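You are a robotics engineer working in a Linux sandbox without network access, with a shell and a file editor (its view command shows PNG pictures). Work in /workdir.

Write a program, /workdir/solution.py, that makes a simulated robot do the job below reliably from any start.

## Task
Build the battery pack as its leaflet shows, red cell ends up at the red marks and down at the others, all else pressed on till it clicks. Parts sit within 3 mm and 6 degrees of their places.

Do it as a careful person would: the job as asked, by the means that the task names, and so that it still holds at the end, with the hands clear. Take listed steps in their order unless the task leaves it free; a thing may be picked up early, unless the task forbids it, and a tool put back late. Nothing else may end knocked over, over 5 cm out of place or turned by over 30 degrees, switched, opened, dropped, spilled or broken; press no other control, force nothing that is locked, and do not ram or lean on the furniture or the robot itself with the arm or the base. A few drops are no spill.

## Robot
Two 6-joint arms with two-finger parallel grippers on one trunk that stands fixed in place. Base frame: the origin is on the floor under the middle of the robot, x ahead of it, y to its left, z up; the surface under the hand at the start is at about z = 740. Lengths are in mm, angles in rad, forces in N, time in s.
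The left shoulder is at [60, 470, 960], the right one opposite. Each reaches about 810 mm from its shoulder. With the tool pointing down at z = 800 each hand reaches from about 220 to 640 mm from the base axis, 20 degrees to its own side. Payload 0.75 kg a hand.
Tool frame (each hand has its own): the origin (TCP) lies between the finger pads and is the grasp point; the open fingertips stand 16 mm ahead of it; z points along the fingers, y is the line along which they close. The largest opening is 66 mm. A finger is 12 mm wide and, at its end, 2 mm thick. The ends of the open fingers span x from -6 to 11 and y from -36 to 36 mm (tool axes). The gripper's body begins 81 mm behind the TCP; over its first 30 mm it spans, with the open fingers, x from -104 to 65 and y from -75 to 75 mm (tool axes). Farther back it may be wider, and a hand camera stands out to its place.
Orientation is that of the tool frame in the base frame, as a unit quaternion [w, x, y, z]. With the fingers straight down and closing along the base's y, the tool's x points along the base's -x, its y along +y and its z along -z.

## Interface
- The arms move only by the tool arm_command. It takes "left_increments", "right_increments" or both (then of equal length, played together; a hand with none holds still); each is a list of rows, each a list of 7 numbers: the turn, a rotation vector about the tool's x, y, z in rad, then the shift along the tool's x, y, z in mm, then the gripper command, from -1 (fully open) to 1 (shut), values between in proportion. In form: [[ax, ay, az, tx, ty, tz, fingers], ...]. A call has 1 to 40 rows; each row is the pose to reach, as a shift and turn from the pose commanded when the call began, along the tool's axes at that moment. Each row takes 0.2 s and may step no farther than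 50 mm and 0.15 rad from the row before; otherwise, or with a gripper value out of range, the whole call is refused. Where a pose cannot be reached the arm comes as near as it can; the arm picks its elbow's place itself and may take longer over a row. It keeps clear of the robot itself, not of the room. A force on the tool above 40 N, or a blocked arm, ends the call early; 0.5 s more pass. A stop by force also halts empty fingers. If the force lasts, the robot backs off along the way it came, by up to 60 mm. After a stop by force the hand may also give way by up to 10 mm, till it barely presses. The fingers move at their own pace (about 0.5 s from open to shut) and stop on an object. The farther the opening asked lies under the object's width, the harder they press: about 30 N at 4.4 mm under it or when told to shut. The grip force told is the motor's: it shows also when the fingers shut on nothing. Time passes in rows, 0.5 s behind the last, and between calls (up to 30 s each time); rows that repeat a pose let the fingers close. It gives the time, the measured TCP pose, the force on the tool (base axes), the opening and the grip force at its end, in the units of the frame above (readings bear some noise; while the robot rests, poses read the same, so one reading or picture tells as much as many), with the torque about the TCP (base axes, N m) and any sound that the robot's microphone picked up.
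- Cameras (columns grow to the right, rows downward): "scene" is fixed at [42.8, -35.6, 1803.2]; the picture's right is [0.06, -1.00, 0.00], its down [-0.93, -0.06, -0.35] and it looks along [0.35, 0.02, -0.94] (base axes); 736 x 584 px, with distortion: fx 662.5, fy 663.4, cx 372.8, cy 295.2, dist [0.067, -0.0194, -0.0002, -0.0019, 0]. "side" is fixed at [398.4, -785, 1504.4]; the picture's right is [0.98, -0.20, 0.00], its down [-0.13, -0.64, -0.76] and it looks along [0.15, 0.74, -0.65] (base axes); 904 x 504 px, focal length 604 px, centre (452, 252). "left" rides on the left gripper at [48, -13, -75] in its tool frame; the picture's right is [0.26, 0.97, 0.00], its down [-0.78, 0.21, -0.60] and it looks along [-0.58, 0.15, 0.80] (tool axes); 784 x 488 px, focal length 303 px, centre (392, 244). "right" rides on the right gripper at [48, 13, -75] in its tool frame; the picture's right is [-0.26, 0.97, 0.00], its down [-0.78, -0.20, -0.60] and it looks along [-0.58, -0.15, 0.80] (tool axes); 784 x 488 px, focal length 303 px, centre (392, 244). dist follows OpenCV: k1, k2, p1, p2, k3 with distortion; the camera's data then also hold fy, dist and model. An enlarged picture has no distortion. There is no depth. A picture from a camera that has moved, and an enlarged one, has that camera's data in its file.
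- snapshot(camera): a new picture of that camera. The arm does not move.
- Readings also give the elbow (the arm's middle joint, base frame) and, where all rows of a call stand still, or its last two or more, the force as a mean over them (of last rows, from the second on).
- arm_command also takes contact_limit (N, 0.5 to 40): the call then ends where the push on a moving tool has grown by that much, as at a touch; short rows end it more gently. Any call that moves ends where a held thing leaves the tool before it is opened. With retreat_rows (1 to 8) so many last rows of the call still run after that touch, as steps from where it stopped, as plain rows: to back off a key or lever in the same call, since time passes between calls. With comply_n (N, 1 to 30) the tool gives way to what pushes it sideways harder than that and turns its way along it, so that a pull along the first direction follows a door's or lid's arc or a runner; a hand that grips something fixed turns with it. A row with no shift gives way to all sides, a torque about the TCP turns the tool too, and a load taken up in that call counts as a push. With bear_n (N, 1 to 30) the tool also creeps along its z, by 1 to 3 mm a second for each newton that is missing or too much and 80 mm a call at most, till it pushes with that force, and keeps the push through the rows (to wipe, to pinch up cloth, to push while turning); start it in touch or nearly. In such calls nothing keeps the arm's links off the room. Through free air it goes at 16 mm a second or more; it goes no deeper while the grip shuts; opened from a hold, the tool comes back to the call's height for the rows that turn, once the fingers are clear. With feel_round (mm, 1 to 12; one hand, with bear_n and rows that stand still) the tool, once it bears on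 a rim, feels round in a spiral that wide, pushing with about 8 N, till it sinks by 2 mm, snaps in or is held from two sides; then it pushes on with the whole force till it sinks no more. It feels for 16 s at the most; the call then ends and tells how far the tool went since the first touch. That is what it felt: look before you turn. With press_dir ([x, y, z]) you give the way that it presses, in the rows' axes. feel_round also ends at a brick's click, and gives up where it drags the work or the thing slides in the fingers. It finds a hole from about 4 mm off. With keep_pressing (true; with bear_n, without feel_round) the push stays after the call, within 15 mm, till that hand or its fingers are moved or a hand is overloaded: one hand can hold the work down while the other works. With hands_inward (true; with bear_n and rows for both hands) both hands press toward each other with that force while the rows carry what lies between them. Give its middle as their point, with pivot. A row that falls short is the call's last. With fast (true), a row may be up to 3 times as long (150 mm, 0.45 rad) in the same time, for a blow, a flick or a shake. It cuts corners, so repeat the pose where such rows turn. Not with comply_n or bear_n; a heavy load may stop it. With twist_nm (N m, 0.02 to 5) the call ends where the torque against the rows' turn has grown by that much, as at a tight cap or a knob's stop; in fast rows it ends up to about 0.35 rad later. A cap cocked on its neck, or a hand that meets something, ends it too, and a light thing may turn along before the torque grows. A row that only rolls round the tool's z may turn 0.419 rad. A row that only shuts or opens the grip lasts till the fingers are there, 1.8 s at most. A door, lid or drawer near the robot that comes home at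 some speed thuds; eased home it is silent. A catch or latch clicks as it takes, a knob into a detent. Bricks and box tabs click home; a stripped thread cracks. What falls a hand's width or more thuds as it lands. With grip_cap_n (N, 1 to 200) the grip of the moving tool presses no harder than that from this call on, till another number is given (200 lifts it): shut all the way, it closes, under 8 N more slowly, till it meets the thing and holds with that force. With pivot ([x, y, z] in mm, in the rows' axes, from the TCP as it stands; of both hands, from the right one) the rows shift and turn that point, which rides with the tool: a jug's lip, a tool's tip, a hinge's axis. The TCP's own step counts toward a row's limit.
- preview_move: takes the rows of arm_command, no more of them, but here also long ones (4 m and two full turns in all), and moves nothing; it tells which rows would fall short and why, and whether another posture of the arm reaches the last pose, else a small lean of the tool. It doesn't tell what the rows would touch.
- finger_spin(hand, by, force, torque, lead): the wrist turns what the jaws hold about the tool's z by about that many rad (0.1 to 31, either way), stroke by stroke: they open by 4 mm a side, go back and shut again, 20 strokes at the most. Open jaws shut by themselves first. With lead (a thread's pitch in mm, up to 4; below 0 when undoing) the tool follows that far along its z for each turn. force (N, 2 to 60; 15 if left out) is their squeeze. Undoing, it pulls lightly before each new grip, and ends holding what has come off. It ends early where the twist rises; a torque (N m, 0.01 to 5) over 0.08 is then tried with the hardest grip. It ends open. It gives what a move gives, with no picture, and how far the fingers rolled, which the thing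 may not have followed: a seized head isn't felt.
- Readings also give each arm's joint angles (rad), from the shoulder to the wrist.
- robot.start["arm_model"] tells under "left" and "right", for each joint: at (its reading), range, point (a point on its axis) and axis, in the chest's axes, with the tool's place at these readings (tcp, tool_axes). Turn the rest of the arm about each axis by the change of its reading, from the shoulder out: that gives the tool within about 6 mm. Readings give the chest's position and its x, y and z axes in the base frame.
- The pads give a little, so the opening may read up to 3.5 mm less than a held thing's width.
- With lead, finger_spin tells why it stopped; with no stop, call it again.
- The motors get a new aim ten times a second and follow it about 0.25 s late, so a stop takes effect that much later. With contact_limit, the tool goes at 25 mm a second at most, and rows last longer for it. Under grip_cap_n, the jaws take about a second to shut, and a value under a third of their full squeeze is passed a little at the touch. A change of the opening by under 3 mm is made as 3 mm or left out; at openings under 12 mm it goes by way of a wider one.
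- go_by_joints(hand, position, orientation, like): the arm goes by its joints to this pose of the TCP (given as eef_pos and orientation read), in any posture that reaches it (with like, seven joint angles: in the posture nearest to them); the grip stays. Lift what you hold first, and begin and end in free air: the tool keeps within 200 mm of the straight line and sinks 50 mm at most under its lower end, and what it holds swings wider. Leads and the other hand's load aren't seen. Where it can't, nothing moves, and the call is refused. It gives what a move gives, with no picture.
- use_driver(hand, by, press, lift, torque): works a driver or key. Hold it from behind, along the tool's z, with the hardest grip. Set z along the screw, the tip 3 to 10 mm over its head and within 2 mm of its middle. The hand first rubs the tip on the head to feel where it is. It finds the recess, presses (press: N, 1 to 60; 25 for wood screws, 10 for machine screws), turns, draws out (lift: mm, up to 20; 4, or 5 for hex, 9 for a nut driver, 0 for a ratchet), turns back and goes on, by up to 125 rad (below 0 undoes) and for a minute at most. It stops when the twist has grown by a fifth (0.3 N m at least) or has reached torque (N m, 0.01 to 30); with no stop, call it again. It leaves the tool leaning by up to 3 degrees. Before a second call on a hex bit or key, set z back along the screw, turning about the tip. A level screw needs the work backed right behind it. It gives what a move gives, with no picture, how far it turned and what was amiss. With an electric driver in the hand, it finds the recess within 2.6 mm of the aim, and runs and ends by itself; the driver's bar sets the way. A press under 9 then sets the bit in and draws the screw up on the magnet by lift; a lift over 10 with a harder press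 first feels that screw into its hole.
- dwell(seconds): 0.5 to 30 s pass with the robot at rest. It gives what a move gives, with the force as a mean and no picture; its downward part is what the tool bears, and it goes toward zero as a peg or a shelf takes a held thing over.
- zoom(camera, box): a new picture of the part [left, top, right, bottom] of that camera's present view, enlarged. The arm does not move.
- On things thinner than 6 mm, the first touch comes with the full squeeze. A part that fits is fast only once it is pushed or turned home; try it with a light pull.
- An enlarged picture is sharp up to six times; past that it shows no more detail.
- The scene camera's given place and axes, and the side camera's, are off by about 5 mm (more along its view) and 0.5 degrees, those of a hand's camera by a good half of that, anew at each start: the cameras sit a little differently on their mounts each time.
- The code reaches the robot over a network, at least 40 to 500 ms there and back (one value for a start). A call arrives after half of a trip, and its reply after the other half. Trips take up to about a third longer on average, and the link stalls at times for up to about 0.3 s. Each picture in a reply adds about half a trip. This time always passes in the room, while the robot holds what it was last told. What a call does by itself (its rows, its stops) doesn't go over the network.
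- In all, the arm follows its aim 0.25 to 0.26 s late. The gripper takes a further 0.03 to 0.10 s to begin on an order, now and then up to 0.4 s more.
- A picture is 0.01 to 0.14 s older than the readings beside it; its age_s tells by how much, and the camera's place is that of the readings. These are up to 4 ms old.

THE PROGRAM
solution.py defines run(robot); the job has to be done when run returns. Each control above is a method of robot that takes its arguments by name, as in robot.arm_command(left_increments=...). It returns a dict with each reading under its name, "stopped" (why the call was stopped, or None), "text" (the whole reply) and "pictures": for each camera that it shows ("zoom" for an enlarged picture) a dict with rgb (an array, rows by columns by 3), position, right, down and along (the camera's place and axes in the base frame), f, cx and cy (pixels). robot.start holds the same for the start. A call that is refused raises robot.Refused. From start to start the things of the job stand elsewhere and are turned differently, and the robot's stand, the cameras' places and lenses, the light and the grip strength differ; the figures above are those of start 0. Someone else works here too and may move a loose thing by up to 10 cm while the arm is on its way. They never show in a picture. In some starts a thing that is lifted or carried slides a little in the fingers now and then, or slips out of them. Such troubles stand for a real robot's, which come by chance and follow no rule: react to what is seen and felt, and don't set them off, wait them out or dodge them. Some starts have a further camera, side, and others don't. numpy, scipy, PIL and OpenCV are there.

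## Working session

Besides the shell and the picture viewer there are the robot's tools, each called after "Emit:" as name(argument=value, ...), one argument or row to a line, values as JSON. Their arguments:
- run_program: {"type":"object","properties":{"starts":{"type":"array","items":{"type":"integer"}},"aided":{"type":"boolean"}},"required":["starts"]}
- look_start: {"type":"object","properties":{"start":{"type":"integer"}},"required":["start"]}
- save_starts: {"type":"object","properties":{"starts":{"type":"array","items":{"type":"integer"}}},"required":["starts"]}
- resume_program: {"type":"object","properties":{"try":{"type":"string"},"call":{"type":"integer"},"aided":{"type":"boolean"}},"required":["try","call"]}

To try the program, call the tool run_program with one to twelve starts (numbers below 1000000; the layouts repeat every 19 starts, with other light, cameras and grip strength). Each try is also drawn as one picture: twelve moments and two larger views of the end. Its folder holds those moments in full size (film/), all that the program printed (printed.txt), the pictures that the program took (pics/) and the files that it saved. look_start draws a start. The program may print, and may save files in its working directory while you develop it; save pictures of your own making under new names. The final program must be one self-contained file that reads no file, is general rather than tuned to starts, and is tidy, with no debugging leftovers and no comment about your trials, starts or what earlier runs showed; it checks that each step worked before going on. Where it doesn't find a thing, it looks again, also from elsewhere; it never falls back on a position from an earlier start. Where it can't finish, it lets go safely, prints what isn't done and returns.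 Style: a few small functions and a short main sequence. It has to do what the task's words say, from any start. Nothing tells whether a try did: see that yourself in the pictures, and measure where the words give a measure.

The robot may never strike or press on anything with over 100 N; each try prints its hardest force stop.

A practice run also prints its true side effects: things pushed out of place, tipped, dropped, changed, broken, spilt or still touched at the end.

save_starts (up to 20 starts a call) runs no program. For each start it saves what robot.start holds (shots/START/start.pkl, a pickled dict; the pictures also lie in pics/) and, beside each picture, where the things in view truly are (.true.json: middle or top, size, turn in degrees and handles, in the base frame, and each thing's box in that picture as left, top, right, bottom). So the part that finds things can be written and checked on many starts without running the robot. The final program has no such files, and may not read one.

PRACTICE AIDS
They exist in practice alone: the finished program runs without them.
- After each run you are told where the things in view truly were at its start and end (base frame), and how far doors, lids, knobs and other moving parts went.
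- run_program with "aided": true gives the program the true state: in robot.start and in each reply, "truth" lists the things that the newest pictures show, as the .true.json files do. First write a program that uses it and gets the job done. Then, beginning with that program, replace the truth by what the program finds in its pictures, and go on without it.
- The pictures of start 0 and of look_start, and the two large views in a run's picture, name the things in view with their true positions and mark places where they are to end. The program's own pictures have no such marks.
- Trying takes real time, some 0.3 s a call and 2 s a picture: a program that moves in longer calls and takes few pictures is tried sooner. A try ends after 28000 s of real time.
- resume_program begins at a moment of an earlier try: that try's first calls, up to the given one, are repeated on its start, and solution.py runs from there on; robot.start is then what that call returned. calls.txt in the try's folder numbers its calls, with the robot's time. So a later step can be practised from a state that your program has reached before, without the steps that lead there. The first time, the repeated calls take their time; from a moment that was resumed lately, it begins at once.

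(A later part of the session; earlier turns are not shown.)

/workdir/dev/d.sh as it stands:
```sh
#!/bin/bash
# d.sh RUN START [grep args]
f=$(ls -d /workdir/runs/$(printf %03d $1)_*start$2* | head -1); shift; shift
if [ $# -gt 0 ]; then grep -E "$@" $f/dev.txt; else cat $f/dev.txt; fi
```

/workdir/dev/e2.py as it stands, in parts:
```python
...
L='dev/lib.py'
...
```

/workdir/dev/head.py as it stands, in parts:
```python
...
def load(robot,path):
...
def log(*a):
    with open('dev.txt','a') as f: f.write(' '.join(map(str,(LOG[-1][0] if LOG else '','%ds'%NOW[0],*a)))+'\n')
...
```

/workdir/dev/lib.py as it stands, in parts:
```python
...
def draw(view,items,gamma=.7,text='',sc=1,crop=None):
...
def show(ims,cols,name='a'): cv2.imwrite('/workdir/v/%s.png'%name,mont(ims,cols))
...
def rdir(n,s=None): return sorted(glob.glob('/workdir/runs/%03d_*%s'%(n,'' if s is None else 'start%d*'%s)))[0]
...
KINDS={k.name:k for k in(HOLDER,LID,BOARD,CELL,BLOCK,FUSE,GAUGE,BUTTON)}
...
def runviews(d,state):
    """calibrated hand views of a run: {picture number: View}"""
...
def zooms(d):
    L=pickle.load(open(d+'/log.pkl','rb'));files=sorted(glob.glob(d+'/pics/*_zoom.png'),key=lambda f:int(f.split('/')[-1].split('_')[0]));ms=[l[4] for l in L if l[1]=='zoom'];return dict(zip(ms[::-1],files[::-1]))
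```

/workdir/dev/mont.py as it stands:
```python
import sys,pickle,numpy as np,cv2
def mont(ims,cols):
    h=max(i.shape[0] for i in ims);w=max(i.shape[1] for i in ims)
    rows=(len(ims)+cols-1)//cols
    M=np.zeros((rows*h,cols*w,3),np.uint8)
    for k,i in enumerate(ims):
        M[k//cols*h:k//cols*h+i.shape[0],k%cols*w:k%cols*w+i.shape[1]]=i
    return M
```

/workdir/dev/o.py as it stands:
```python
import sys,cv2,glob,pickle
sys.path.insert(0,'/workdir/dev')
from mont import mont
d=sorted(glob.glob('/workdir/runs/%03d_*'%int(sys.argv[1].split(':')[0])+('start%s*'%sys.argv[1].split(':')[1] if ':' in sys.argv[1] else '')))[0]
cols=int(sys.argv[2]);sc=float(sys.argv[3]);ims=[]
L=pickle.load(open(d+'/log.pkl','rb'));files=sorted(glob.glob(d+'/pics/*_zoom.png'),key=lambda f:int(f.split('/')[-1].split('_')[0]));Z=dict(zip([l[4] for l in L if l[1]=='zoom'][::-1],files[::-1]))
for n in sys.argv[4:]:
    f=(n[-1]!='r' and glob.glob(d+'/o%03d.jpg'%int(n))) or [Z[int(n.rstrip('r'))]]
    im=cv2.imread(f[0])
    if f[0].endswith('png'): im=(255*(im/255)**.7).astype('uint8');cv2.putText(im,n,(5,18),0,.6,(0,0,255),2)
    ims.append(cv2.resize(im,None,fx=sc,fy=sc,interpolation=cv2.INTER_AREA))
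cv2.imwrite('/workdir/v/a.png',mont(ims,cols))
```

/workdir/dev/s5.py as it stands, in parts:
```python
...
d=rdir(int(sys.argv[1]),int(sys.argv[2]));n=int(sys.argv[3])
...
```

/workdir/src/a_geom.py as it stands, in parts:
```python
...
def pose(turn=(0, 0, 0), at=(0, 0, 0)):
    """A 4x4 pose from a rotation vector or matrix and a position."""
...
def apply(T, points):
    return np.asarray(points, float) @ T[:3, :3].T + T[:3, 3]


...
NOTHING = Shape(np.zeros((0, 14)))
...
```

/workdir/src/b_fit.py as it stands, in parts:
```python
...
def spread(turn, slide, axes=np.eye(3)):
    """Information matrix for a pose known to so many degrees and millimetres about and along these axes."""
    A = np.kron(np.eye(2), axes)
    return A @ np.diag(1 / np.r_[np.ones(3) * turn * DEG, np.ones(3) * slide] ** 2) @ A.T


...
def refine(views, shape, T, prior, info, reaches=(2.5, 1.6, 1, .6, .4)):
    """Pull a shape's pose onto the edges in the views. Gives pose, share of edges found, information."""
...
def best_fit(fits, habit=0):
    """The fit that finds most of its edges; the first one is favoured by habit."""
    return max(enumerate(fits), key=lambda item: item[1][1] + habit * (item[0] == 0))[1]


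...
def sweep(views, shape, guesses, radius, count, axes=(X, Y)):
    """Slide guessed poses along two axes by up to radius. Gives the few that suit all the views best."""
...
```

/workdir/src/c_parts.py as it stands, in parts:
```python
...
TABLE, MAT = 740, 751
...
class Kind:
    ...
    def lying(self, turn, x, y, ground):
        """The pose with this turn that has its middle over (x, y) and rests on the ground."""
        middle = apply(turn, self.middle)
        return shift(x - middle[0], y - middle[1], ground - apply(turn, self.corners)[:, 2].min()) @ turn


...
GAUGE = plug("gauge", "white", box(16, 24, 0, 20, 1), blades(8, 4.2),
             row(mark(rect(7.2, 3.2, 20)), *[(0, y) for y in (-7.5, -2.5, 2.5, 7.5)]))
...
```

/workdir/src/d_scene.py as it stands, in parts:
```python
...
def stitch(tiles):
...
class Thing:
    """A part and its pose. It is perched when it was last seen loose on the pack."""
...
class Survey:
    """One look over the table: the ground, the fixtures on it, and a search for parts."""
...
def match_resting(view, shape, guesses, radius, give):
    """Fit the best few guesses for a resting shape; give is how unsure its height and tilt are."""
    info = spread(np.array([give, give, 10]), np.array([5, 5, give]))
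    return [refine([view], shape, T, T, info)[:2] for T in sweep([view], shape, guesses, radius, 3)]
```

View /workdir/v/a.png

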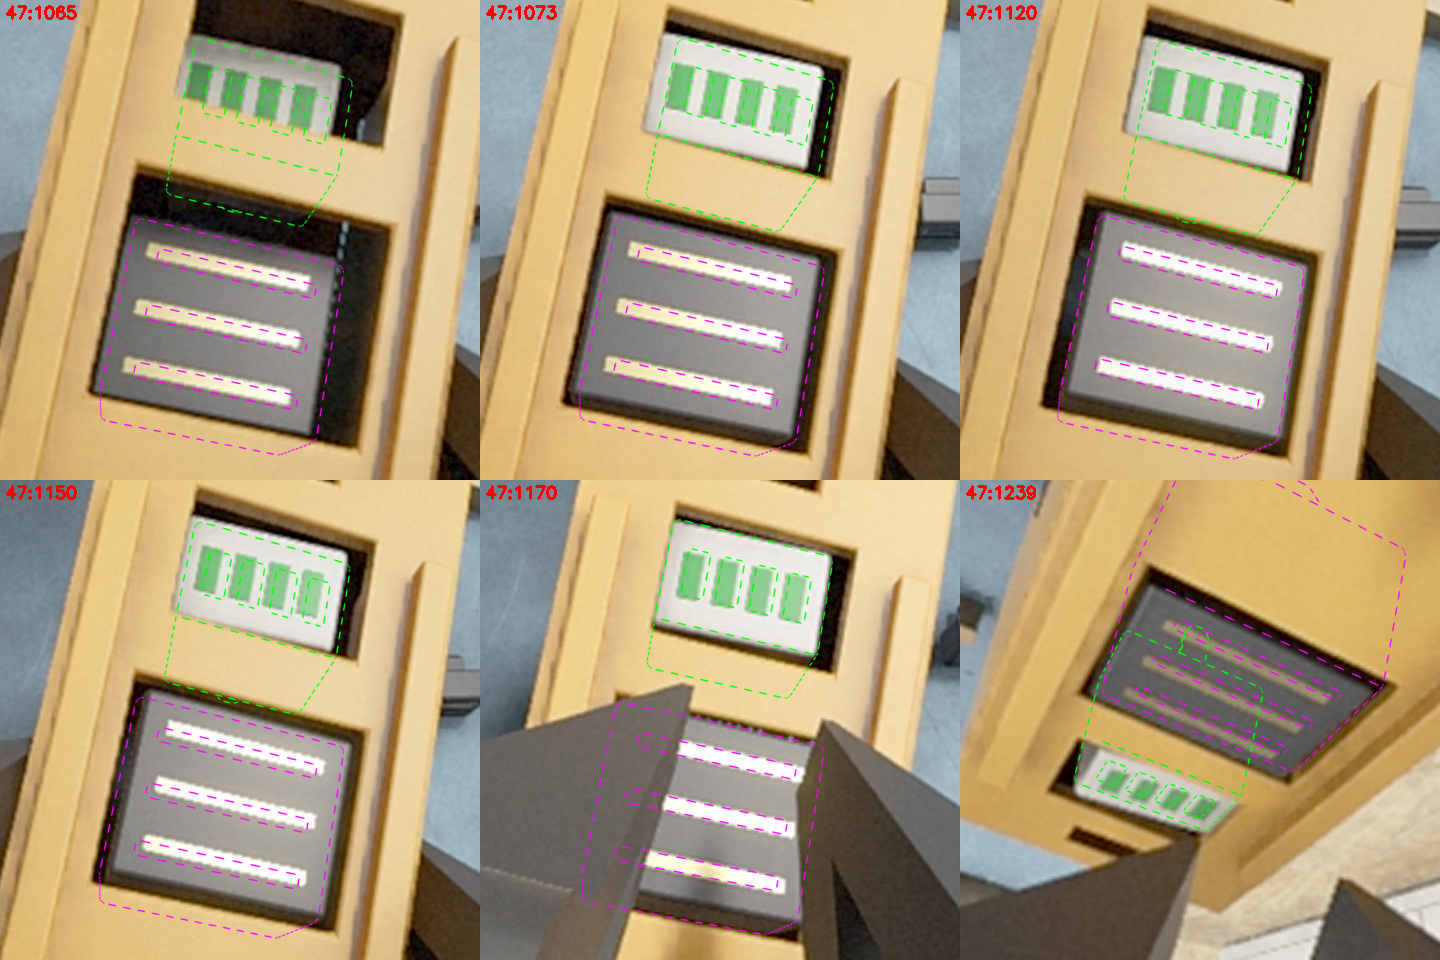

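```bash
cd /workdir && for s in 35 50; do bash d.sh 29 $s | sed -n '/TAKEN lid.*final/,/BUILT.*lid/p' | cut -c1-150 | tail -9; n=$(bash d.sh 29 $s | sed -n '/TAKEN lid.*final/,/BUILT.*lid/p' | grep press | cut -d' ' -f1); for k in $n; do grep -B4 "^$k press" runs/029_start$s/sink.txt | cut -c1-420; done; done; grep -E "^(1070|1118|1148) press" runs/030_start47/sink.txt | cut -c1-420; bash d.sh 30 47 | grep -B6 "TAKEN lid right" | cut -c1-200
```

```text
623 676s    lower 2 [-0.3 -0.1  0. ] [  1.   -0.6 -16.3] [1.3, -0.5, 2.5]
628 681s   sight q0.46 part [ 0.2 -0.2  0.   0.  -0.1 -0.3] pack [ 0.   0.3 -0.1 -0.4 -0.4  0.3] [632, 628, 631]
634 688s    lower 6 [-0.1  0.3 -0. ] [ 0.3  0.3 -2.7] [-4.0, -3.1, 1.4]
636 688s   sight q0.66 part [ 0.1 -0.1 -0.1  0.   0.5  0.2] pack [-0.1 -0.   0.5 -0.1 -0.3  0.6] [640, 639]
642 694s    heard  snap
643 695s    press 7 F 16.2 miss [-0.   0.3  1.1] [ 0.2 -0.4  0.7]
649 701s   sight q0.64 part [ 0.1  0.1 -1.  -0.2  0.2 -0.3] pack [ 0.  -0.  -0.5 -0.4  0.4  0.1] [653, 652]
649 701s   inspect True [-0.1  0.1 -0.5] [ 0.2  0.1 -0.4]
649 701s BUILT 6 lid
631 [ 0.1  0.2 -0.3] [ 1.2  0.3 -8.7] drop 0.0  F [-0.5, -1.1, 2.2] 
632 [-0.2  0.5  0.1] [-0.6 -0.2 -9. ] drop 2.0  F [2.2, 0.9, 2.0] 
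633 [-0.2  0.5  0.1] [-0.3 -0.4 -8.1] drop 2.0  F [2.1, 0.0, 2.4] 
634 [-0.3  0.6 -0. ] [-0.4 -0.4 -6.7] drop 2.0  F [-4.0, -3.1, 1.4] 
643 press [-0.5  0.   1.4]4 [-0.1  0.3  1.2]7 [0.3 0.5 0.7]12 [0.1 0.5 0.6]12 [0.  0.5 0.5]14 [ 0.   0.  -0.2]16 [0. 0. 0.]5
612 816s   sight q0.44 part [-0.1  0.5 -0.1 -0.2  0.3  0.3] pack [ 0.3  0.   0.5 -0.9  0.7  0.6] [615, 611, 614]
617 824s   sight q0.66 part [ 0.   0.8  0.1 -0.3  0.4  0.1] pack [-0.1 -0.9 -0.3  0.1 -0.3 -0.7] [620, 616, 619]
626 836s    lower 9 [ 0.4 -1.4 -0.6] [ 0.7 -0.2 -3. ] [2.1, 0.2, 2.6]
628 836s   sight q0.66 part [ 0.2 -0.1 -0.1  0.1 -0.2 -0.2] pack [-0.2  1.  -0.3 -1.1 -0.3  1.6] [631, 630]
633 844s    heard  snap
634 845s    press 6 F 15.1 miss [ 0.1 -0.5 -1.1] [-1.1 -0.4  1.1]
640 852s   sight q0.63 part [ 0.4  0.1  0.9  0.7  0.7 -0.4] pack [ 0.  -0.   0.1  0.4  1.2 -0. ] [643, 642]
640 852s   inspect True [-0.1  0.4  0.8] [ 0.2  0.2 -0.4]
640 852s BUILT 6 lid
623 [ 0.7 -1.4 -0.4] [ 0.6  0.5 -6.4] drop 1.9  F [1.0, 0.5, 2.5] 
624 [ 0.3 -1.3 -0.5] [-0.1 -1.  -6.7] drop 0.0  F [0.6, 0.2, 3.0] 
625 [ 0.3 -1.3 -0.6] [-0.  -0.9 -6.1] drop 0.0  F [0.9, 0.2, 2.6] 
626 [0. 0. 0.] [ 0.   0.  -5.8] drop 1.9  F [2.1, 0.2, 2.6] 
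634 press [-0.9  0.3  1.4]3 [-0.6  0.5  1. ]6 [-0.7  0.5  0.8]10 [-0.8  0.5  0.6]12 [-0.2 -0.1 -0.2]15 [0. 0. 0.]3
1070 press [ 0.4 -0.2  2. ]4 [ 0.4 -0.2  1.5]8 [0.3 0.2 1.3]11 [0.3 0.5 1. ]13 [0.3 0.6 0.8]14 [0.3 0.5 0.5]17 [0.3 0.5 0.4]20 [0.4 0.5 0.3]22 [0.3 0.5 0.3]23 [0.3 0.5 0.1]27 [ 0.2  0.5 -0.2]30 [ 0.2  0.4 -0.4]32 [0. 0. 0.]5
1118 press [ 0.2 -0.5  1.1]2 [ 0.6 -0.5  0.7]6 [ 0.7 -0.6  0.6]9 [ 0.7 -0.6  0.5]12 [ 0.7 -0.6  0.2]13 [ 0.7 -0.6  0.2]16 [ 0.9 -0.5  0. ]19 [ 0.9 -0.5  0. ]22 [ 0.9 -0.5  0. ]23 [ 0.8 -0.4  0. ]25 [ 0.6 -0.1 -0.1]27 [ 0.5  0.  -0.1]30 [ 0.3  0.1 -0.1]33 [0. 0. 0.]4
1148 press [-0.1 -0.7  2.8]4 [ 0.2 -0.8  2.4]7 [ 0.4 -0.5  2.1]11 [ 0.4 -0.4  2.1]14 [ 0.4 -0.4  2. ]15 [ 0.4 -0.3  2. ]18 [0.4 0.  1.7]20 [0.6 0.  1.4]25 [0.6 0.  1.3]28 [0.6 0.  1.3]28 [0.6 0.  1.3]31 [0.7 0.4 0.8]31 [ 0.2  0.4 -0.3]33 [0. 0. 0.]2
913 1059s   sight q0.75 part [0.6 0.  0.4 0.2 0.  0.4] pack [-0.  -0.   0.   0.4  0.1 -0.1] [923, 922]
913 1059s   inspect True [ 0.  -0.6  0.4] [-0.   0.2  0.5]
913 1059s BUILT 14 gauge
919 1069s   locate lid q0.67 [ 566.7 -317.3  779.7] moved [-0.7 -1.7 -0.2 -0.5  1.  -1.6] [929]
924 1075s    lower 4 [-0.1  0.4  0.1] [ -0.2  -0.9 -28.2] [1.5, 0.7, 2.2]
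931 1081s    lower 6 [-0.4  1.1 -0.2] [0.8 0.8 1.3] [-3.8, -1.8, 2.1]
934 1086s TAKEN lid right final 5.7 w 54 53.3 lean21 head-104 camup tiltY-0 [ 567. -318.  751.] -> lean22 head90 camup tiltY-0 [514. -34. 795.] tip [-2.9  0.  40. ]
```

```bash
cd /workdir && cat > dev/qs.py <<'E'
import sys,glob,re,collections,numpy as np
Q=collections.defaultdict(list)
for run in sys.argv[1:]:
  for f in sorted(glob.glob('/workdir/runs/%03d_*/dev.txt'%int(run))):
    k=None
    for l in open(f):
        m=re.search(r'TAKEN (\w+)',l)
        if m:k=m.group(1)
        m=re.search(r'sight q([\d.]+).*(\[[\d, ]+\])$',l)
        if m:Q[k].append((float(m.group(1)),f.split('start')[1][:-8],m.group(2)))
for k,v in Q.items():
    v.sort();print(k,len(v),np.percentile([a[0] for a in v],[10,50,90]).round(2),' '.join('%.2f:%s:%s'%a for a in v[:7] if a[0]<.55))
E
python dev/qs.py 30; cat dev/tr.py; cat dev/s5.py; cat dev/t3.sh dev/t3.py
```

```text
cell 124 [0.51 0.67 0.79] 0.20:41:[555, 551, 554] 0.40:39:[269, 268] 0.45:47:[642, 641] 0.46:39:[630, 629] 0.47:38:[249, 248] 0.48:39:[567, 566] 0.48:39:[586, 585]
board 9 [0.66 0.69 0.71] 
fuse 11 [0.61 0.7  0.73] 0.33:41:[776, 775]
terminal 16 [0.43 0.74 0.82] 0.24:39:[1083, 1079, 1082] 0.32:39:[1078, 1077] 0.53:39:[1065, 1064]
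gauge 8 [0.64 0.74 0.76] 
lid 24 [0.4  0.66 0.73] 0.27:39:[1436, 1432, 1435] 0.40:39:[1393, 1389, 1392] 0.40:47:[964, 960, 963] 0.41:39:[1335, 1331, 1334] 0.42:47:[959, 955, 958] 0.52:47:[1239, 1238] 0.53:39:[1348, 1344, 1347]
button 7 [0.69 0.72 0.76] 
import json,glob
def truth(i):
    out={}
    for f in glob.glob(f'/workdir/shots/{i}/pics/*.true.json'):
        for t in json.load(open(f))['things']:
            out[(t['name'],tuple(t['centre']))]=t
    return sorted(out.values(),key=lambda t:(t['name'],t['centre']))
if __name__=='__main__':
  for i in range(19):
    T=truth(i)
    print('==',i)
    print(' cells',' '.join('(%d,%d,t%d%s)'%(t['centre'][0],t['centre'][1],t['tilt'],(' yaw%d'%t['yaw'] if t['tilt']==90 else '')) for t in T if 'cell' in t['name']))
    print(' ',' | '.join('%s %s y%d t%d'%(t['name'].split()[-1],[int(c) for c in t['centre']],t['yaw'],t['tilt']) for t in T if 'battery cell' != t['name']))
from lib import *
d=rdir(int(sys.argv[1]),int(sys.argv[2]));n=int(sys.argv[3])
S=pickle.load(open(d+'/state%d.pkl'%n,'rb'));L=pickle.load(open(d+'/log.pkl','rb'));Zs=zooms(d)
ms=[]
for l in L[::-1]:
    if l[0]>n: continue
    if l[1]!='zoom': break
    ms.append(l[4])
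tiles=[]
for m in ms[::-1]:
    p=json.load(open(Zs[m][:-4]+'.json'));p['rgb']=cv2.imread(Zs[m])[:,:,::-1].copy();tiles.append(p)
sv=Survey(stitch(tiles),S['correction']);im=sv.plan(sv.view.rgb,MAT+5)[::-1,::-1,::-1];im=(255*(im/255)**.7).astype(np.uint8)
im=cv2.resize(im,None,fx=3,fy=3,interpolation=cv2.INTER_CUBIC)
h=cv2.resize(sv.fixed[::-1,::-1],None,fx=3,fy=3,interpolation=cv2.INTER_NEAREST);e=cv2.morphologyEx(h,cv2.MORPH_GRADIENT,np.ones((2,2)))>5;im[e]=(255,0,255)
cv2.imwrite('/workdir/v/a.png',im[150:850,150:1450])
export OMP_NUM_THREADS=1 OPENBLAS_NUM_THREADS=1; python t3.py $(seq 19 28) > o1 & python t3.py $(seq 29 37) > o2; wait; cat o1 o2; python -c "
import cv2,numpy as np
cv2.imwrite('/workdir/v/a.png',np.vstack([cv2.imread('/workdir/v/a19.png'),cv2.imread('/workdir/v/a29.png')]))"
from sv import *
from tr import truth
ims=[];maps=[]
for s in map(int,sys.argv[1:] or range(19,38)):
    t=time.time();p=stitch(tiles(s));S=Survey(p,np.eye(4));things=[];line='%d (%.1f)'%(s,time.time()-t)
    for kind,n in((HOLDER,1),(LID,1),(BOARD,1),(CELL,10),(BLOCK,1),(FUSE,1),(GAUGE,1),(BUTTON,2)):
        t=time.time();f=S.find(kind,n,things);things+=f;line+=' %s%s %s'%(kind.name[:2],'' if len(f)==n else 'MISSING',' '.join('%.2f'%x.score for x in f[-1:]))
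    T=truth(s%19);b=[t for t in T if 'board' in t['name']][0]['centre'];d=things[0].T[:3,3]-(514,b[1]+190,751)
    for t in T:
        c=[x for x in things if x.kind.name.split()[-1]==t['name'].split()[-1]]
        if not c: continue
        x=min(c,key=lambda x:norm(x.middle()-d-t['centre']));e=x.middle()-d-t['centre'];tilt=np.degrees(np.arccos(x.T[2,2].clip(-1,1)))
        yaw=np.degrees(np.arctan2(x.T[1,0],x.T[0,0]))
        if norm(e)>11 or abs(tilt-t['tilt'])>10 or (t['tilt']==0 and x.kind is not CELL and abs((yaw-t['yaw']+10)%(360/len(x.kind.turns))-10)>5): line+=' | %s %.0f t%d'%(t['name'].split()[-1],norm(e),tilt)
    print(line[:200]);S.view.screen=NOTHING;pickle.dump([(x.kind.name,x.T) for x in things],open('/workdir/dev/things%d.pkl'%s,'wb'))
    for x in things:
        if x.kind in(BLOCK,FUSE,GAUGE,BUTTON): ims.append(draw(S.view.around(x.middle(),26),[(x.kind.shape,x.T)],sc=1.3,text=str(s),crop=(x.middle(),64)))
    h=S.fixed
    for x in things: h=with_shape(h,x.shape())
    maps.append(cv2.applyColorMap(((h[::-1,::-1]-735)*3).clip(0,255).astype(np.uint8),cv2.COLORMAP_JET))
show(ims,10,'a%s'%sys.argv[1]);show(maps[:6],3,'b%s'%sys.argv[1])
```

```bash
cd /workdir && bash d.sh 30 38 'TAKEN|LAID|BUILT|STOCK|SETBACK|locate' | cut -c1-330 | head -60
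```

```text
83 102s STOCK holder [  0.    0.  -88.7] [512.4 -22.1 751. ] li[ 476 -330  779] bo[ 472 -213  767] ce[651 125 750] ce[573 247 784] ce[451 259 784] ce[494  98 784] ce[550 290 784] ce[555  99 784] ce[490 289 784] ce[552 195 784] ce[ 508 -327  760] ce[ 509 -328  760] te[312  53 766] fu[606   2 756] ga[614 209 759] bu[325  97 758] b
88 127s   locate holder q0.77 [513.  -22.7 789.4] moved [ 0.2 -0.2 -0.1  0.6 -0.6  0.3] [88]
102 142s TAKEN holder right relay 4.7 w 54 53.5 lean38 head91 camup tiltY0 [512. -22. 751.] -> lean38 head-0 camup tiltY0 [ 386. -112.  751.] tip [-2.9  0.  30.1]
123 167s LAID holder [ 386.6 -111.   789.1]
126 172s   locate fuse q0.79 [606.2   1.2 755.5] moved [ 1.3 -0.5  0.8  0.3 -0.7 -0.6] [127]
140 187s TAKEN fuse right relay 2.1 w 21.0 20.0 lean53 head27 camdn tiltY-0 [605.   4. 756.] -> lean37 head30 camup tiltY0 [399.  54. 760.] tip [-0.1 -1.3  2.5]
160 211s LAID fuse [399.9  57.3 760.5]
163 214s   locate holder q0.80 [ 387.1 -111.1  789.8] moved [-0.2  0.3  0.8  0.5 -0.1  0.7] [165]
178 230s TAKEN holder right final 6.7 w 54 53.3 lean38 head0 camup tiltY-0 [ 387. -111.  751.] -> lean38 head91 camup tiltY-0 [512. -22. 751.] tip [-3.2  0.  29.1]
199 256s LAID holder [513.5 -21.3 789.1]
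204 264s   locate cell q0.74 [495.2  97.7 784.1] moved [-0.1 -2.1  4.   1.2  0.1  0.5] [206]
219 279s TAKEN cell left final 6.9 w 18.4 16.9 lean36 head5 camup tiltY-0 [494.  98. 784.] -> lean37 head1 camup tiltY0 [502.  20. 788.] tip [-0.   2.9 17.6]
247 307s BUILT 1 cell
252 315s   locate cell q0.65 [452.  258.3 784.3] moved [ 0.7 -0.6  1.2  1.2 -0.3  0.7] [254]
266 330s TAKEN cell left final 5.5 w 18.4 16.9 lean30 head50 camup tiltY0 [451. 259. 783.] -> lean30 head-73 camup tiltY0 [522.  21. 788.] tip [-0.  -3.3 18. ]
295 360s BUILT 2 cell
300 369s   locate cell q0.78 [574.9 246.1 784.5] moved [ 0.4 -0.  -1.4  1.7 -1.4  1. ] [303]
315 385s TAKEN cell left final 6.9 w 18.4 16.9 lean30 head-63 camdn tiltY-0 [573. 247. 783.] -> lean30 head-58 camdn tiltY0 [502. -21. 787.] tip [-0.   2.6 17.3]
342 413s BUILT 3 cell
347 423s   locate cell q0.81 [652.  124.6 752.1] moved [ 0.2 -0.4  3.6  0.6 -0.8  2.5] [350]
360 438s TAKEN cell left relay 2.4 w 18.4 16.7 lean33 head-22 camup tiltY15 [651. 125. 750.] -> lean30 head-120 camup tiltY0 [362. 188. 760.] tip [ 0.  -1.1  1.9]
381 463s LAID cell [363.2 186.5 760.2]
384 467s   locate cell q0.65 [362.6 185.7 762. ] moved [ 0.6  0.4  0.7 -0.6 -0.8  1.8] [387]
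399 483s TAKEN cell left final 5.1 w 18.4 16.7 lean30 head60 camup tiltY0 [363. 187. 760.] -> lean60 head-74 camdn tiltY0 [523. -20. 788.] tip [-0.  -4.8 18.6]
425 509s BUILT 4 cell
425 509s take SETBACK the cell is out of reach
425 509s fit SETBACK the cell is out of reach
438 519s STOCK holder [  0.    0.  -88.7] [510.8 -20.8 751. ] li[ 476 -330  779] bo[ 472 -213  767] ce[550 290 784] ce[490 289 784] ce[555  99 784] ce[552 195 784] ce[490 289 784] te[312  53 766] fu[400  57 761] ga[614 210 759] bu[325  97 758] bu[ 317 -246  758]
441 537s   locate cell q0.55 [491.7 287.8 784.4] moved [-1.6 -1.4 -0.2  1.9 -1.1  0.8] [444]
455 551s TAKEN cell left relay 2.3 w 22.4 16.7 lean0 head-173 camside tiltY-0 [490. 289. 783.] -> lean0 head104 camside tiltY-0 [350. 224. 784.] tip [-0.1  0.5 16. ]
476 575s LAID cell [351.7 220.5 783.5]
479 580s   locate cell q0.60 [350.9 221.2 779.9] moved [ 1.7  0.   3.  -0.8  0.7 -3.6] [482]
494 596s TAKEN cell left final 6.4 w 18.4 16.9 lean38 head-90 camdn tiltY0 [352. 221. 784.] -> lean38 head-59 camdn tiltY0 [501. -63. 788.] tip [ 0.  -3.7 18.1]
518 622s BUILT 5 cell
523 632s   locate cell q0.51 [558.8  98.8 784.4] moved [ 0.7 -2.2 -1.2  4.   0.2  0.8] [526]
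539 649s TAKEN cell left relay 3.0 w 18.4 16.7 lean62 head1 camdn tiltY-0 [555.  99. 784.] -> lean29 head-90 camup tiltY-0 [410. -76. 760.] tip [  0.   -4.8 -19. ]
560 673s LAID cell [412.4 -78.2 760.2]
565 681s   locate cell q0.81 [413.  -79.1 760.5] moved [ 1.3  0.8  0.2  0.6 -0.9  0.3] [568]
580 696s TAKEN cell right final 5.0 w 18.4 16.9 lean30 head90 camup tiltY0 [412. -78. 760.] -> lean60 head76 camdn tiltY0 [522. -61. 788.] tip [-0.  -3.6 19.9]
607 725s BUILT 6 cell
612 733s   locate cell q0.59 [552.8 194.6 785.9] moved [-0.  -0.9  1.3  1.  -0.   2.3] [615]
626 748s TAKEN cell left final 5.6 w 18.4 16.9 lean30 head17 camup tiltY-0 [552. 195. 784.] -> lean30 head-29 camup tiltY0 [501.   0. 788.] tip [ -0.    2.  -16.9]
654 776s BUILT 7 cell
659 787s   locate cell q0.59 [551.3 289.  787.2] moved [ 0.  -0.   1.6  1.3 -1.5  3.6] [662]
674 802s TAKEN cell left final 5.5 w 18.4 16.9 lean29 head76 camdn tiltY-0 [550. 290. 784.] -> lean30 head-44 camdn tiltY-0 [521.   2. 788.] tip [  0.    1.7 -16.9]
700 829s BUILT 8 cell
706 839s locate SETBACK the cell is not where it was
706 839s take SETBACK the cell is not where it was
706 839s fit SETBACK the cell is not where it was
720 846s STOCK holder [ -0.   -0.  -89.1] [510.6 -19.1 751. ] li[ 476 -330  779] bo[ 472 -213  767] ce[ 509 -327  760] ce[ 509 -329  760] te[312  53 766] fu[400  57 761] ga[614 209 759] bu[325  97 758] bu[ 317 -246  758]
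720 846s take SETBACK the cell is out of reach
720 846s fit SETBACK the cell is out of reach
729 846s STOCK holder [ -0.   -0.  -89.1] [510.6 -19.1 751. ] li[ 476 -330  779] bo[ 472 -213  767] ce[ 509 -327  760] ce[ 509 -329  760] te[312  53 766] fu[400  57 761] ga[614 209 759] bu[325  97 758] bu[ 317 -246  758]
729 846s take SETBACK the cell is out of reach
729 846s fit SETBACK the cell is out of reach
738 846s STOCK holder [  0.   -0.  -89.1] [510.6 -19.1 751. ] li[ 476 -330  779] bo[ 472 -213  767] ce[ 509 -327  760] ce[ 509 -329  760] te[312  53 766] fu[400  57 761] ga[614 209 759] bu[325  97 758] bu[ 317 -246  758]
738 846s take SETBACK the cell is out of reach
738 846s fit SETBACK the cell is out of reach
747 846s STOCK holder [  0.    0.  -89.1] [510.6 -19.1 751. ] li[ 476 -330  779] bo[ 472 -213  767] ce[ 509 -327  760] ce[ 509 -328  760] te[312  53 766] fu[400  57 761] ga[614 209 759] bu[325  97 758] bu[ 317 -246  758]
747 846s take SETBACK the cell is out of reach
```

```bash
cd /workdir/dev && cat > st1.py <<'E'
from lib import *
def pano(run,s,n):
    d=rdir(run,s);S=pickle.load(open(d+'/state%d.pkl'%n,'rb'));L=pickle.load(open(d+'/log.pkl','rb'));Zs=zooms(d);ms=[]
    for l in L[::-1]:
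        if l[0]>n: continue
        if l[1]!='zoom' or l[2]['camera']!='scene': break
        ms.append(l[4])
    tiles=[]
    for m in ms[::-1]:
        p=json.load(open(Zs[m][:-4]+'.json'));p['rgb']=cv2.imread(Zs[m])[:,:,::-1].copy();tiles.append(p)
    return stitch(tiles),S
if __name__=='__main__':
    p,S=pano(*map(int,sys.argv[1:4]));sv=Survey(p,S['correction']);sv.view.screen=NOTHING
    th=[Thing(KINDS[k],T) for k,T in S['loose']]
    im=draw(sv.view,[(t.kind.shape,t.T) for t in th]);cv2.imwrite('/workdir/v/a.png',im);print(im.shape)
E
python st1.py 30 38 83; python tr.py | sed -n 1,3p
```

```text
(1998, 1324, 3)
== 0
 cells (456,252,t0) (466,191,t0) (473,125,t0) (496,90,t0) (496,282,t180) (556,90,t180) (556,186,t180) (556,282,t180) (578,238,t0) (654,113,t90 yaw-85)
  lid [467, -336, 781] y4 t0 | fuse [605, -8, 756] y27 t90 | gauge [618, 199, 759] y-11 t90 | board [466, -220, 767] y-90 t0 | button [327, 94, 758] y-164 t90 | block [313, 50, 765] y7 t0
```

View /workdir/v/a.png

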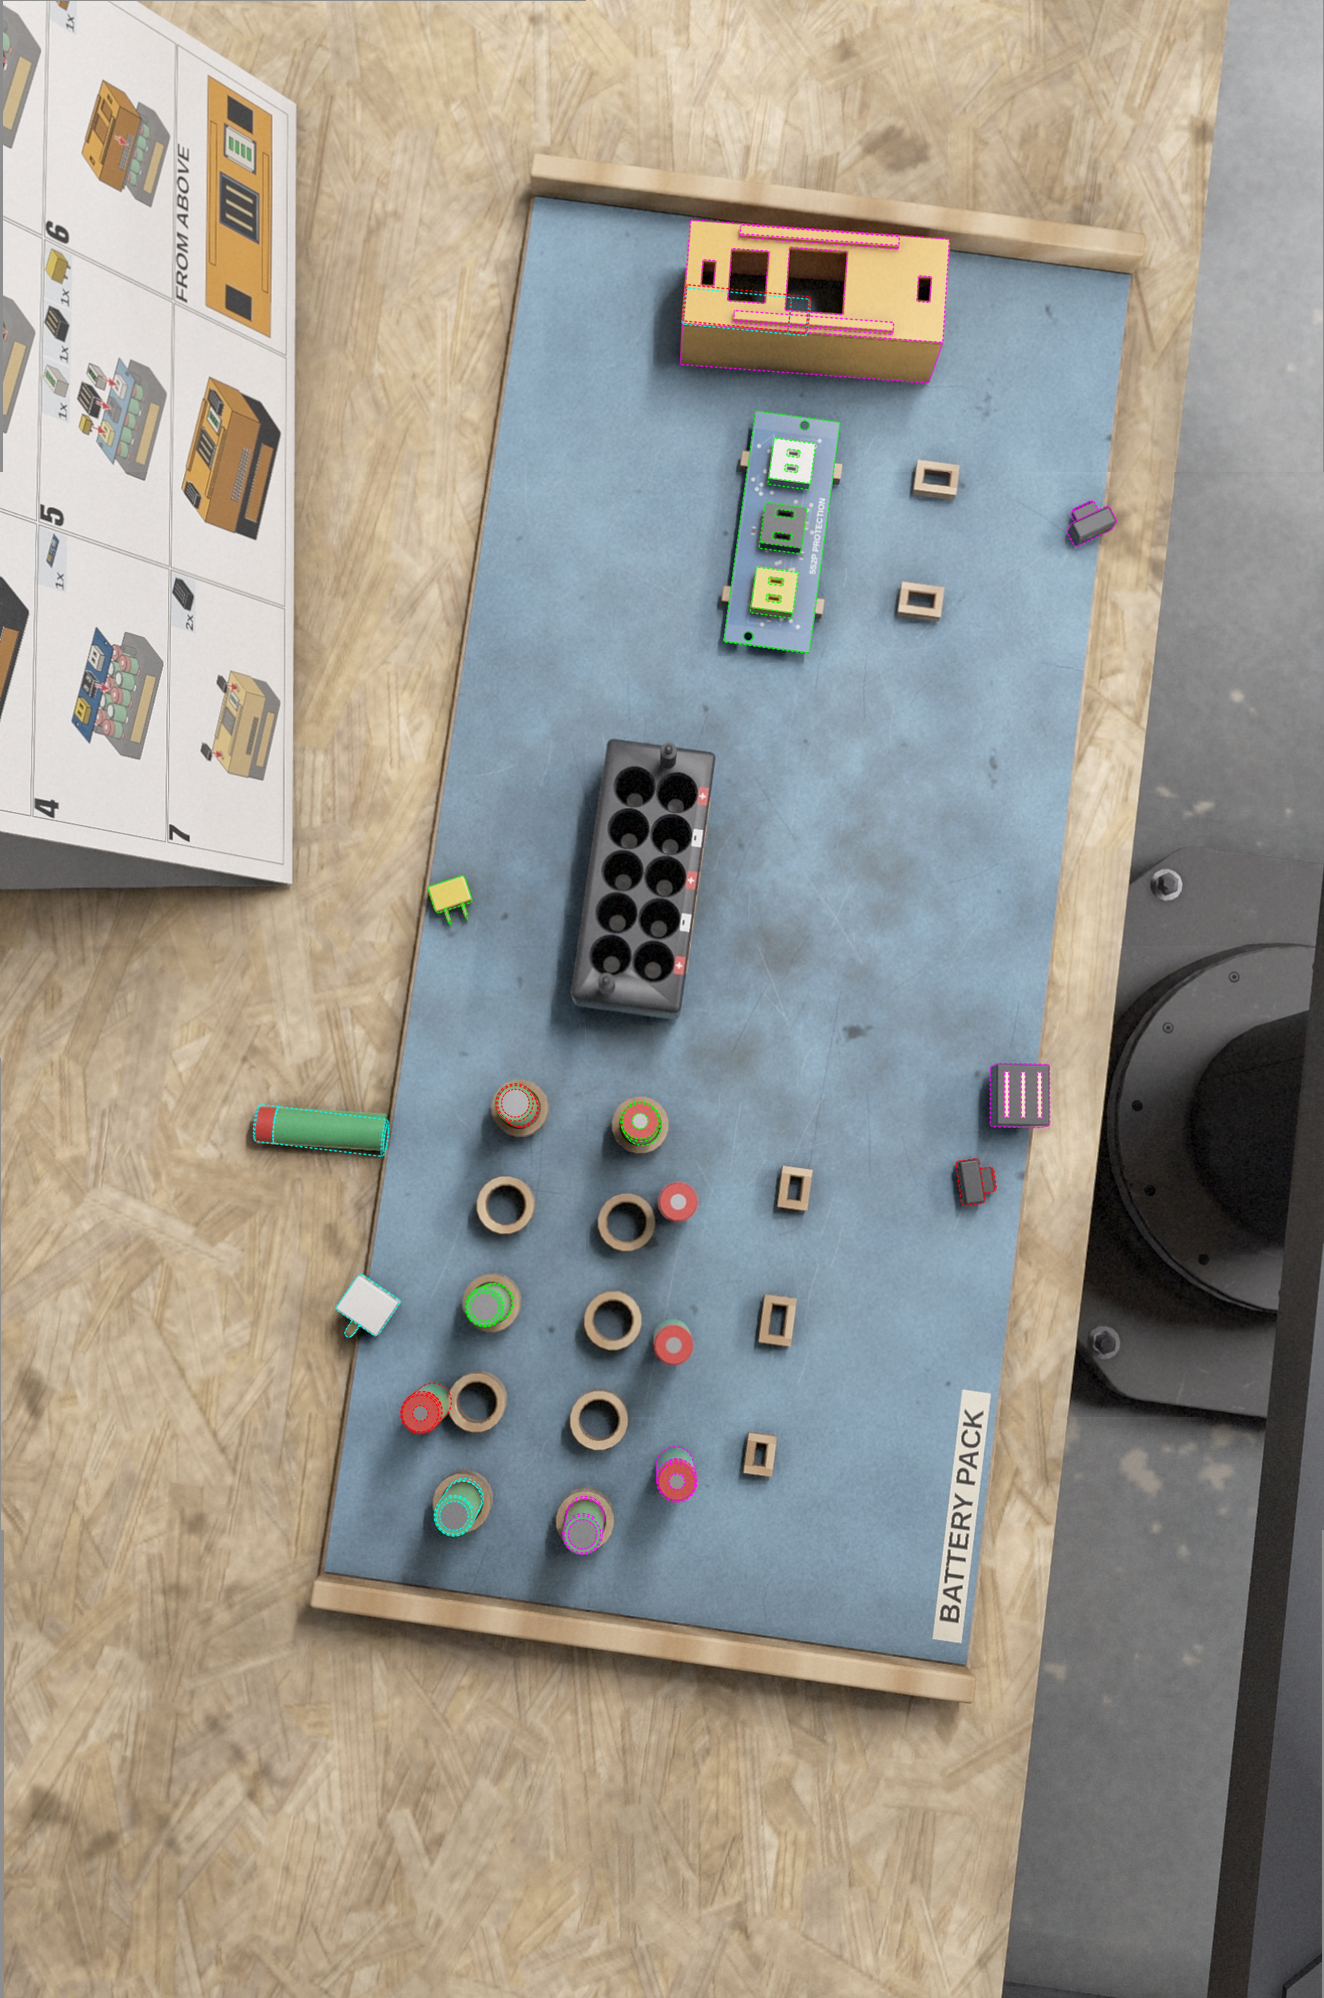

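```bash
cd /workdir; bash d.sh 30 41 | sed -n '/BUILT 13/,$p' | cut -c1-200 | head -14; python dev/tr.py | grep -E "==|\|" | grep -B1 -E " t([1-7][0-9]|8[0-7]|9[3-9]|1[0-7][0-9]|[3-9])( |$)" | cut -c1-250; python - <<'E'
import pickle
L=pickle.load(open('/workdir/runs/030_start41/log.pkl','rb'))
print([(l[0],l[4],l[2]['camera']) for l in L if l[1]=='zoom' and l[2]['camera']!='scene'][-10:])
E
```

```text
827 1138s BUILT 13 terminal block
832 1149s locate SETBACK the gauge is not where it was
832 1149s take SETBACK the gauge is not where it was
832 1149s fit SETBACK the gauge is not where it was
851 1154s STOCK holder [  0.    0.  -90.1] [506.3 -28.4 751. ] li[ 533 -250  776] ga[627 147 748] bu[416  44 758] bu[ 329 -127  758]
854 1177s locate SETBACK the gauge is not where it was
854 1177s take SETBACK the gauge is not where it was
854 1177s fit SETBACK the gauge is not where it was
873 1182s STOCK holder [ -0.   -0.  -90.1] [506.3 -28.4 751. ] li[ 533 -250  776] ga[627 147 748] bu[416  44 758] bu[ 329 -127  758]
876 1204s locate SETBACK the gauge is not where it was
876 1204s take SETBACK the gauge is not where it was
876 1204s fit SETBACK the gauge is not where it was
895 1210s STOCK holder [ -0.   -0.  -90.1] [506.3 -28.4 751. ] li[ 533 -250  776] ga[627 147 748] bu[416  44 758] bu[ 329 -127  758]
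898 1232s locate SETBACK the gauge is not where it was
== 3
  lid [534, -252, 781] y84 t0 | fuse [455, 72, 756] y89 t90 | gauge [627, 146, 756] y0 t110 | board [466, -220, 767] y-90 t0 | button [419, 44, 758] y126 t90 | block [436, -32, 765] y139 t0
--
== 5
  lid [592, -204, 781] y-83 t0 | fuse [394, 3, 756] y-45 t90 | gauge [634, 227, 752] y-84 t36 | board [466, -270, 767] y-90 t0 | button [403, -76, 758] y-45 t90 | block [322, -103, 765] y-143 t0
--
== 13
  lid [582, -187, 781] y-106 t0 | fuse [311, -29, 756] y163 t90 | gauge [354, -64, 759] y-60 t90 | board [466, -220, 767] y-90 t0 | button [279, 18, 749] y-156 t48 | block [599, 45, 765] y-71 t0
[(826, 837, 'left'), (827, 838, 'right'), (832, 843, 'left'), (854, 865, 'left'), (876, 887, 'left'), (898, 909, 'left'), (920, 931, 'left'), (945, 956, 'left'), (967, 978, 'left'), (989, 1000, 'left')]
```

```bash
cd /workdir && python dev/o.py 30:41 2 .9 843r 865r
```

```text
(no output)
```

View /workdir/v/a.png

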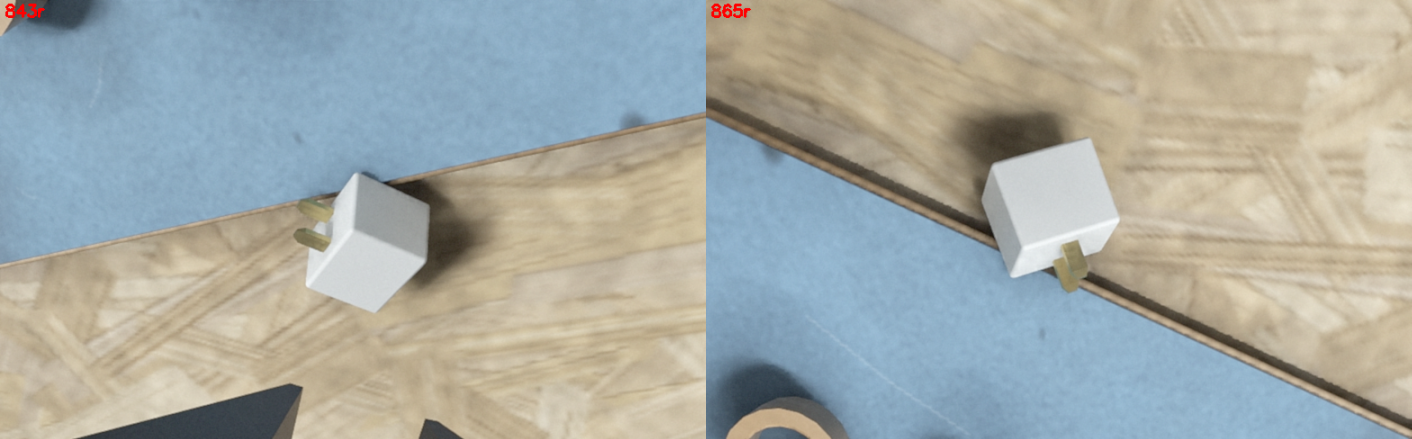

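```bash
cd /workdir/dev && cat > u1.py <<'E'
from lib import *
d=rdir(30,41);st=sorted(glob.glob(d+'/state*.pkl'))[0];V=runviews(d,st);ims=[]
for N in (800,2000):
 for m in (843,865,887,931):
    v=V[m];t=time.time();kind=GAUGE
    G=[kind.lying(pose(R),627,147,TABLE) for R in Rotation.random(N,0).as_matrix()]
    fits=[refine([v],kind.shape,T,T,spread(15,8))[:2] for T in sweep([v],kind.shape,G,15,12)]
    T,q=best_fit(fits);print(N,m,'%.1fs'%(time.time()-t),np.array([f[1] for f in fits]),apply(T,kind.middle),np.degrees(np.arccos(T[2,2])).round(),T[2,:3],apply(T,kind.corners)[:,2].min().round(1))
    ims.append(draw(v,[(kind.shape,T)],crop=(apply(T,kind.middle),130)))
show(ims,4)
E
python u1.py
```

```text
800 843 1.0s [0.24 0.68 0.24 0.24 0.36 0.23 0.16 0.68 0.27 0.36 0.41 0.35] [626.77 146.6  755.35] 112.0 [-0.9   0.24 -0.37] 740.7
800 865 1.1s [0.35 0.41 0.3  0.31 0.34 0.31 0.31 0.21 0.35 0.21 0.19 0.16] [629.64 144.58 739.84] 106.0 [-0.96 -0.05 -0.27] 728.1
800 887 1.1s [0.34 0.67 0.25 0.29 0.26 0.35 0.34 0.23 0.2  0.65 0.23 0.21] [626.92 146.59 756.58] 108.0 [-0.91  0.27 -0.31] 742.3
800 931 1.1s [0.3  0.3  0.23 0.34 0.2  0.23 0.35 0.22 0.32 0.18 0.34 0.22] [632.48 151.48 753.7 ] 164.0 [-0.16 -0.23 -0.96] 736.6
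2000 843 2.5s [0.34 0.24 0.68 0.55 0.24 0.48 0.24 0.37 0.38 0.68 0.48 0.26] [626.81 146.59 755.3 ] 111.0 [-0.9   0.24 -0.37] 740.7
2000 865 2.7s [0.35 0.41 0.34 0.32 0.3  0.31 0.21 0.34 0.31 0.42 0.48 0.25] [632.36 152.16 748.68] 68.0 [0.88 0.27 0.38] 736.7
2000 887 2.6s [0.34 0.67 0.31 0.35 0.25 0.29 0.21 0.34 0.3  0.43 0.48 0.2 ] [626.92 146.59 756.58] 108.0 [-0.91  0.27 -0.31] 742.3
2000 931 2.4s [0.3  0.28 0.3  0.49 0.35 0.23 0.22 0.34 0.3  0.66 0.2  0.49] [626.45 147.27 756.8 ] 108.0 [-0.91  0.27 -0.31] 742.5
```

View /workdir/v/a.png

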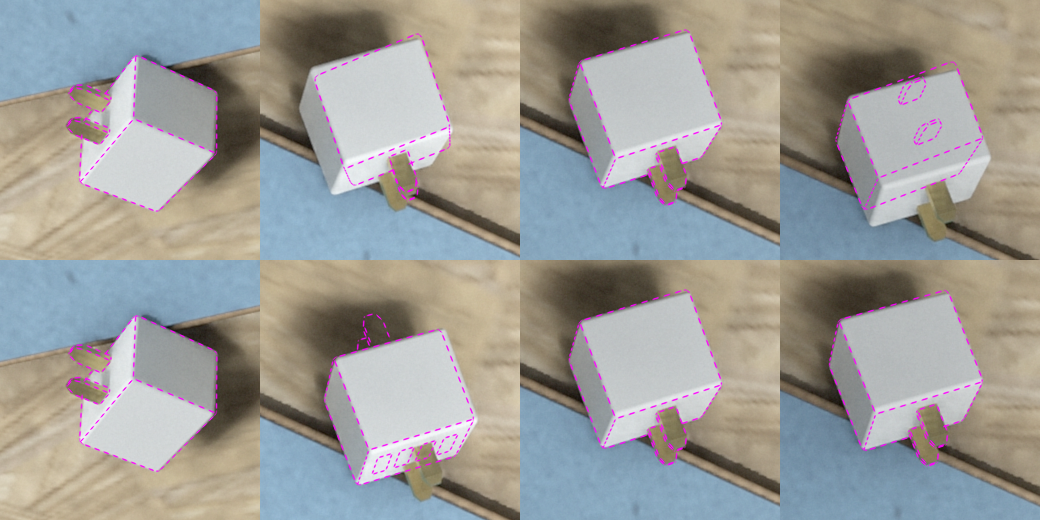

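```bash
cd /workdir/dev && cat > u1.py <<'E'
from lib import *
d=rdir(30,41);st=sorted(glob.glob(d+'/state*.pkl'))[0];V=runviews(d,st);ims=[]
for N,c,re in ((2000,50,(2.5,1.6,1,.6,.4)),(2000,50,(4,3,2,1.5,1,.6,.4)),(3000,40,(3,2.5,2,1.5,1,.6,.4))):
 out=[];t=time.time()
 for m in (843,865,887,909,931,956,978,1000):
    v=V[m];kind=GAUGE
    G=[kind.lying(pose(R),627,147,TABLE) for R in Rotation.random(N,m).as_matrix()]
    fits=[refine([v],kind.shape,T,T,spread(15,8),re)[:2] for T in sweep([v],kind.shape,G,15,c)]
    T,q=best_fit(fits);out.append('%.2f/%d'%(q,sum(f[1]>.6 for f in fits)))
 print(N,c,re,'%.1fs'%((time.time()-t)/8),*out)
E
python u1.py
```

```text
2000 50 (2.5, 1.6, 1, 0.6, 0.4) 2.6s 0.68/8 0.66/8 0.67/4 0.66/6 0.66/4 0.66/5 0.67/7 0.64/2
2000 50 (4, 3, 2, 1.5, 1, 0.6, 0.4) 2.7s 0.68/11 0.67/8 0.67/8 0.66/6 0.66/6 0.66/9 0.67/9 0.67/5
3000 40 (3, 2.5, 2, 1.5, 1, 0.6, 0.4) 3.5s 0.68/9 0.67/13 0.67/11 0.66/10 0.66/5 0.66/7 0.67/13 0.68/4
```

```bash
cd /workdir/dev && cat > u2.py <<'E'
from lib import *
import re
for run in (28,29,30):
 for d in sorted(glob.glob('/workdir/runs/%03d_*'%run)):
  sts={int(f.split('state')[1][:-4]):f for f in glob.glob(d+'/state*.pkl')};V=None
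  for l in open(d+'/dev.txt'):
    m=re.match(r'(\d+) .*locate (lid|board) q([\d.]+).*\[(\d+)\]$',l)
    if not m: continue
    S=pickle.load(open(sts[max(k for k in sts if k<int(m.group(1)))],'rb'));V=V or runviews(d,sts[min(sts)]);v=V[int(m.group(4))];kind=KINDS[m.group(2)]
    T=[T for k,T in S['loose'] if k==kind.name][0]
    print(d[-11:],m.group(2),m.group(3),['%.2f'%best_fit(match_resting(v,kind.shape,[G],12,3))[1] for G in (T,T@pose(Z*np.pi))])
E
python u2.py
```

```text
028_start32 board 0.74 ['0.70', '0.68']
028_start35 board 0.79 ['0.75', '0.74']
028_start35 lid 0.75 ['0.71', '0.64']
028_start35 lid 0.77 ['0.20', '0.34']
028_start50 board 0.81 ['0.77', '0.75']
028_start50 lid 0.76 ['0.72', '0.64']
028_start56 board 0.74 ['0.70', '0.70']
029_start32 board 0.77 ['0.73', '0.72']
029_start35 board 0.79 ['0.75', '0.73']
029_start35 lid 0.72 ['0.68', '0.61']
029_start35 lid 0.74 ['0.99', '0.52']
029_start35 lid 0.76 ['0.99', '0.65']
029_start35 lid 0.69 ['0.65', '0.58']
029_start35 lid 0.76 ['0.72', '0.65']
029_start35 lid 0.71 ['0.67', '0.59']
029_start35 lid 0.78 ['0.74', '0.67']
029_start50 board 0.81 ['0.77', '0.74']
029_start50 lid 0.75 ['0.71', '0.64']
029_start50 lid 0.70 ['0.66', '0.54']
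029_start50 lid 0.71 ['0.67', '0.60']
029_start56 board 0.76 ['0.72', '0.71']
030_start39 board 0.74 ['0.74', '0.71']
030_start39 lid 0.72 ['0.72', '0.66']
030_start41 board 0.74 ['0.74', '0.70']
030_start47 board 0.78 ['0.78', '0.76']
030_start47 lid 0.67 ['0.67', '0.72']
030_start47 lid 0.67 ['0.67', '0.60']
```

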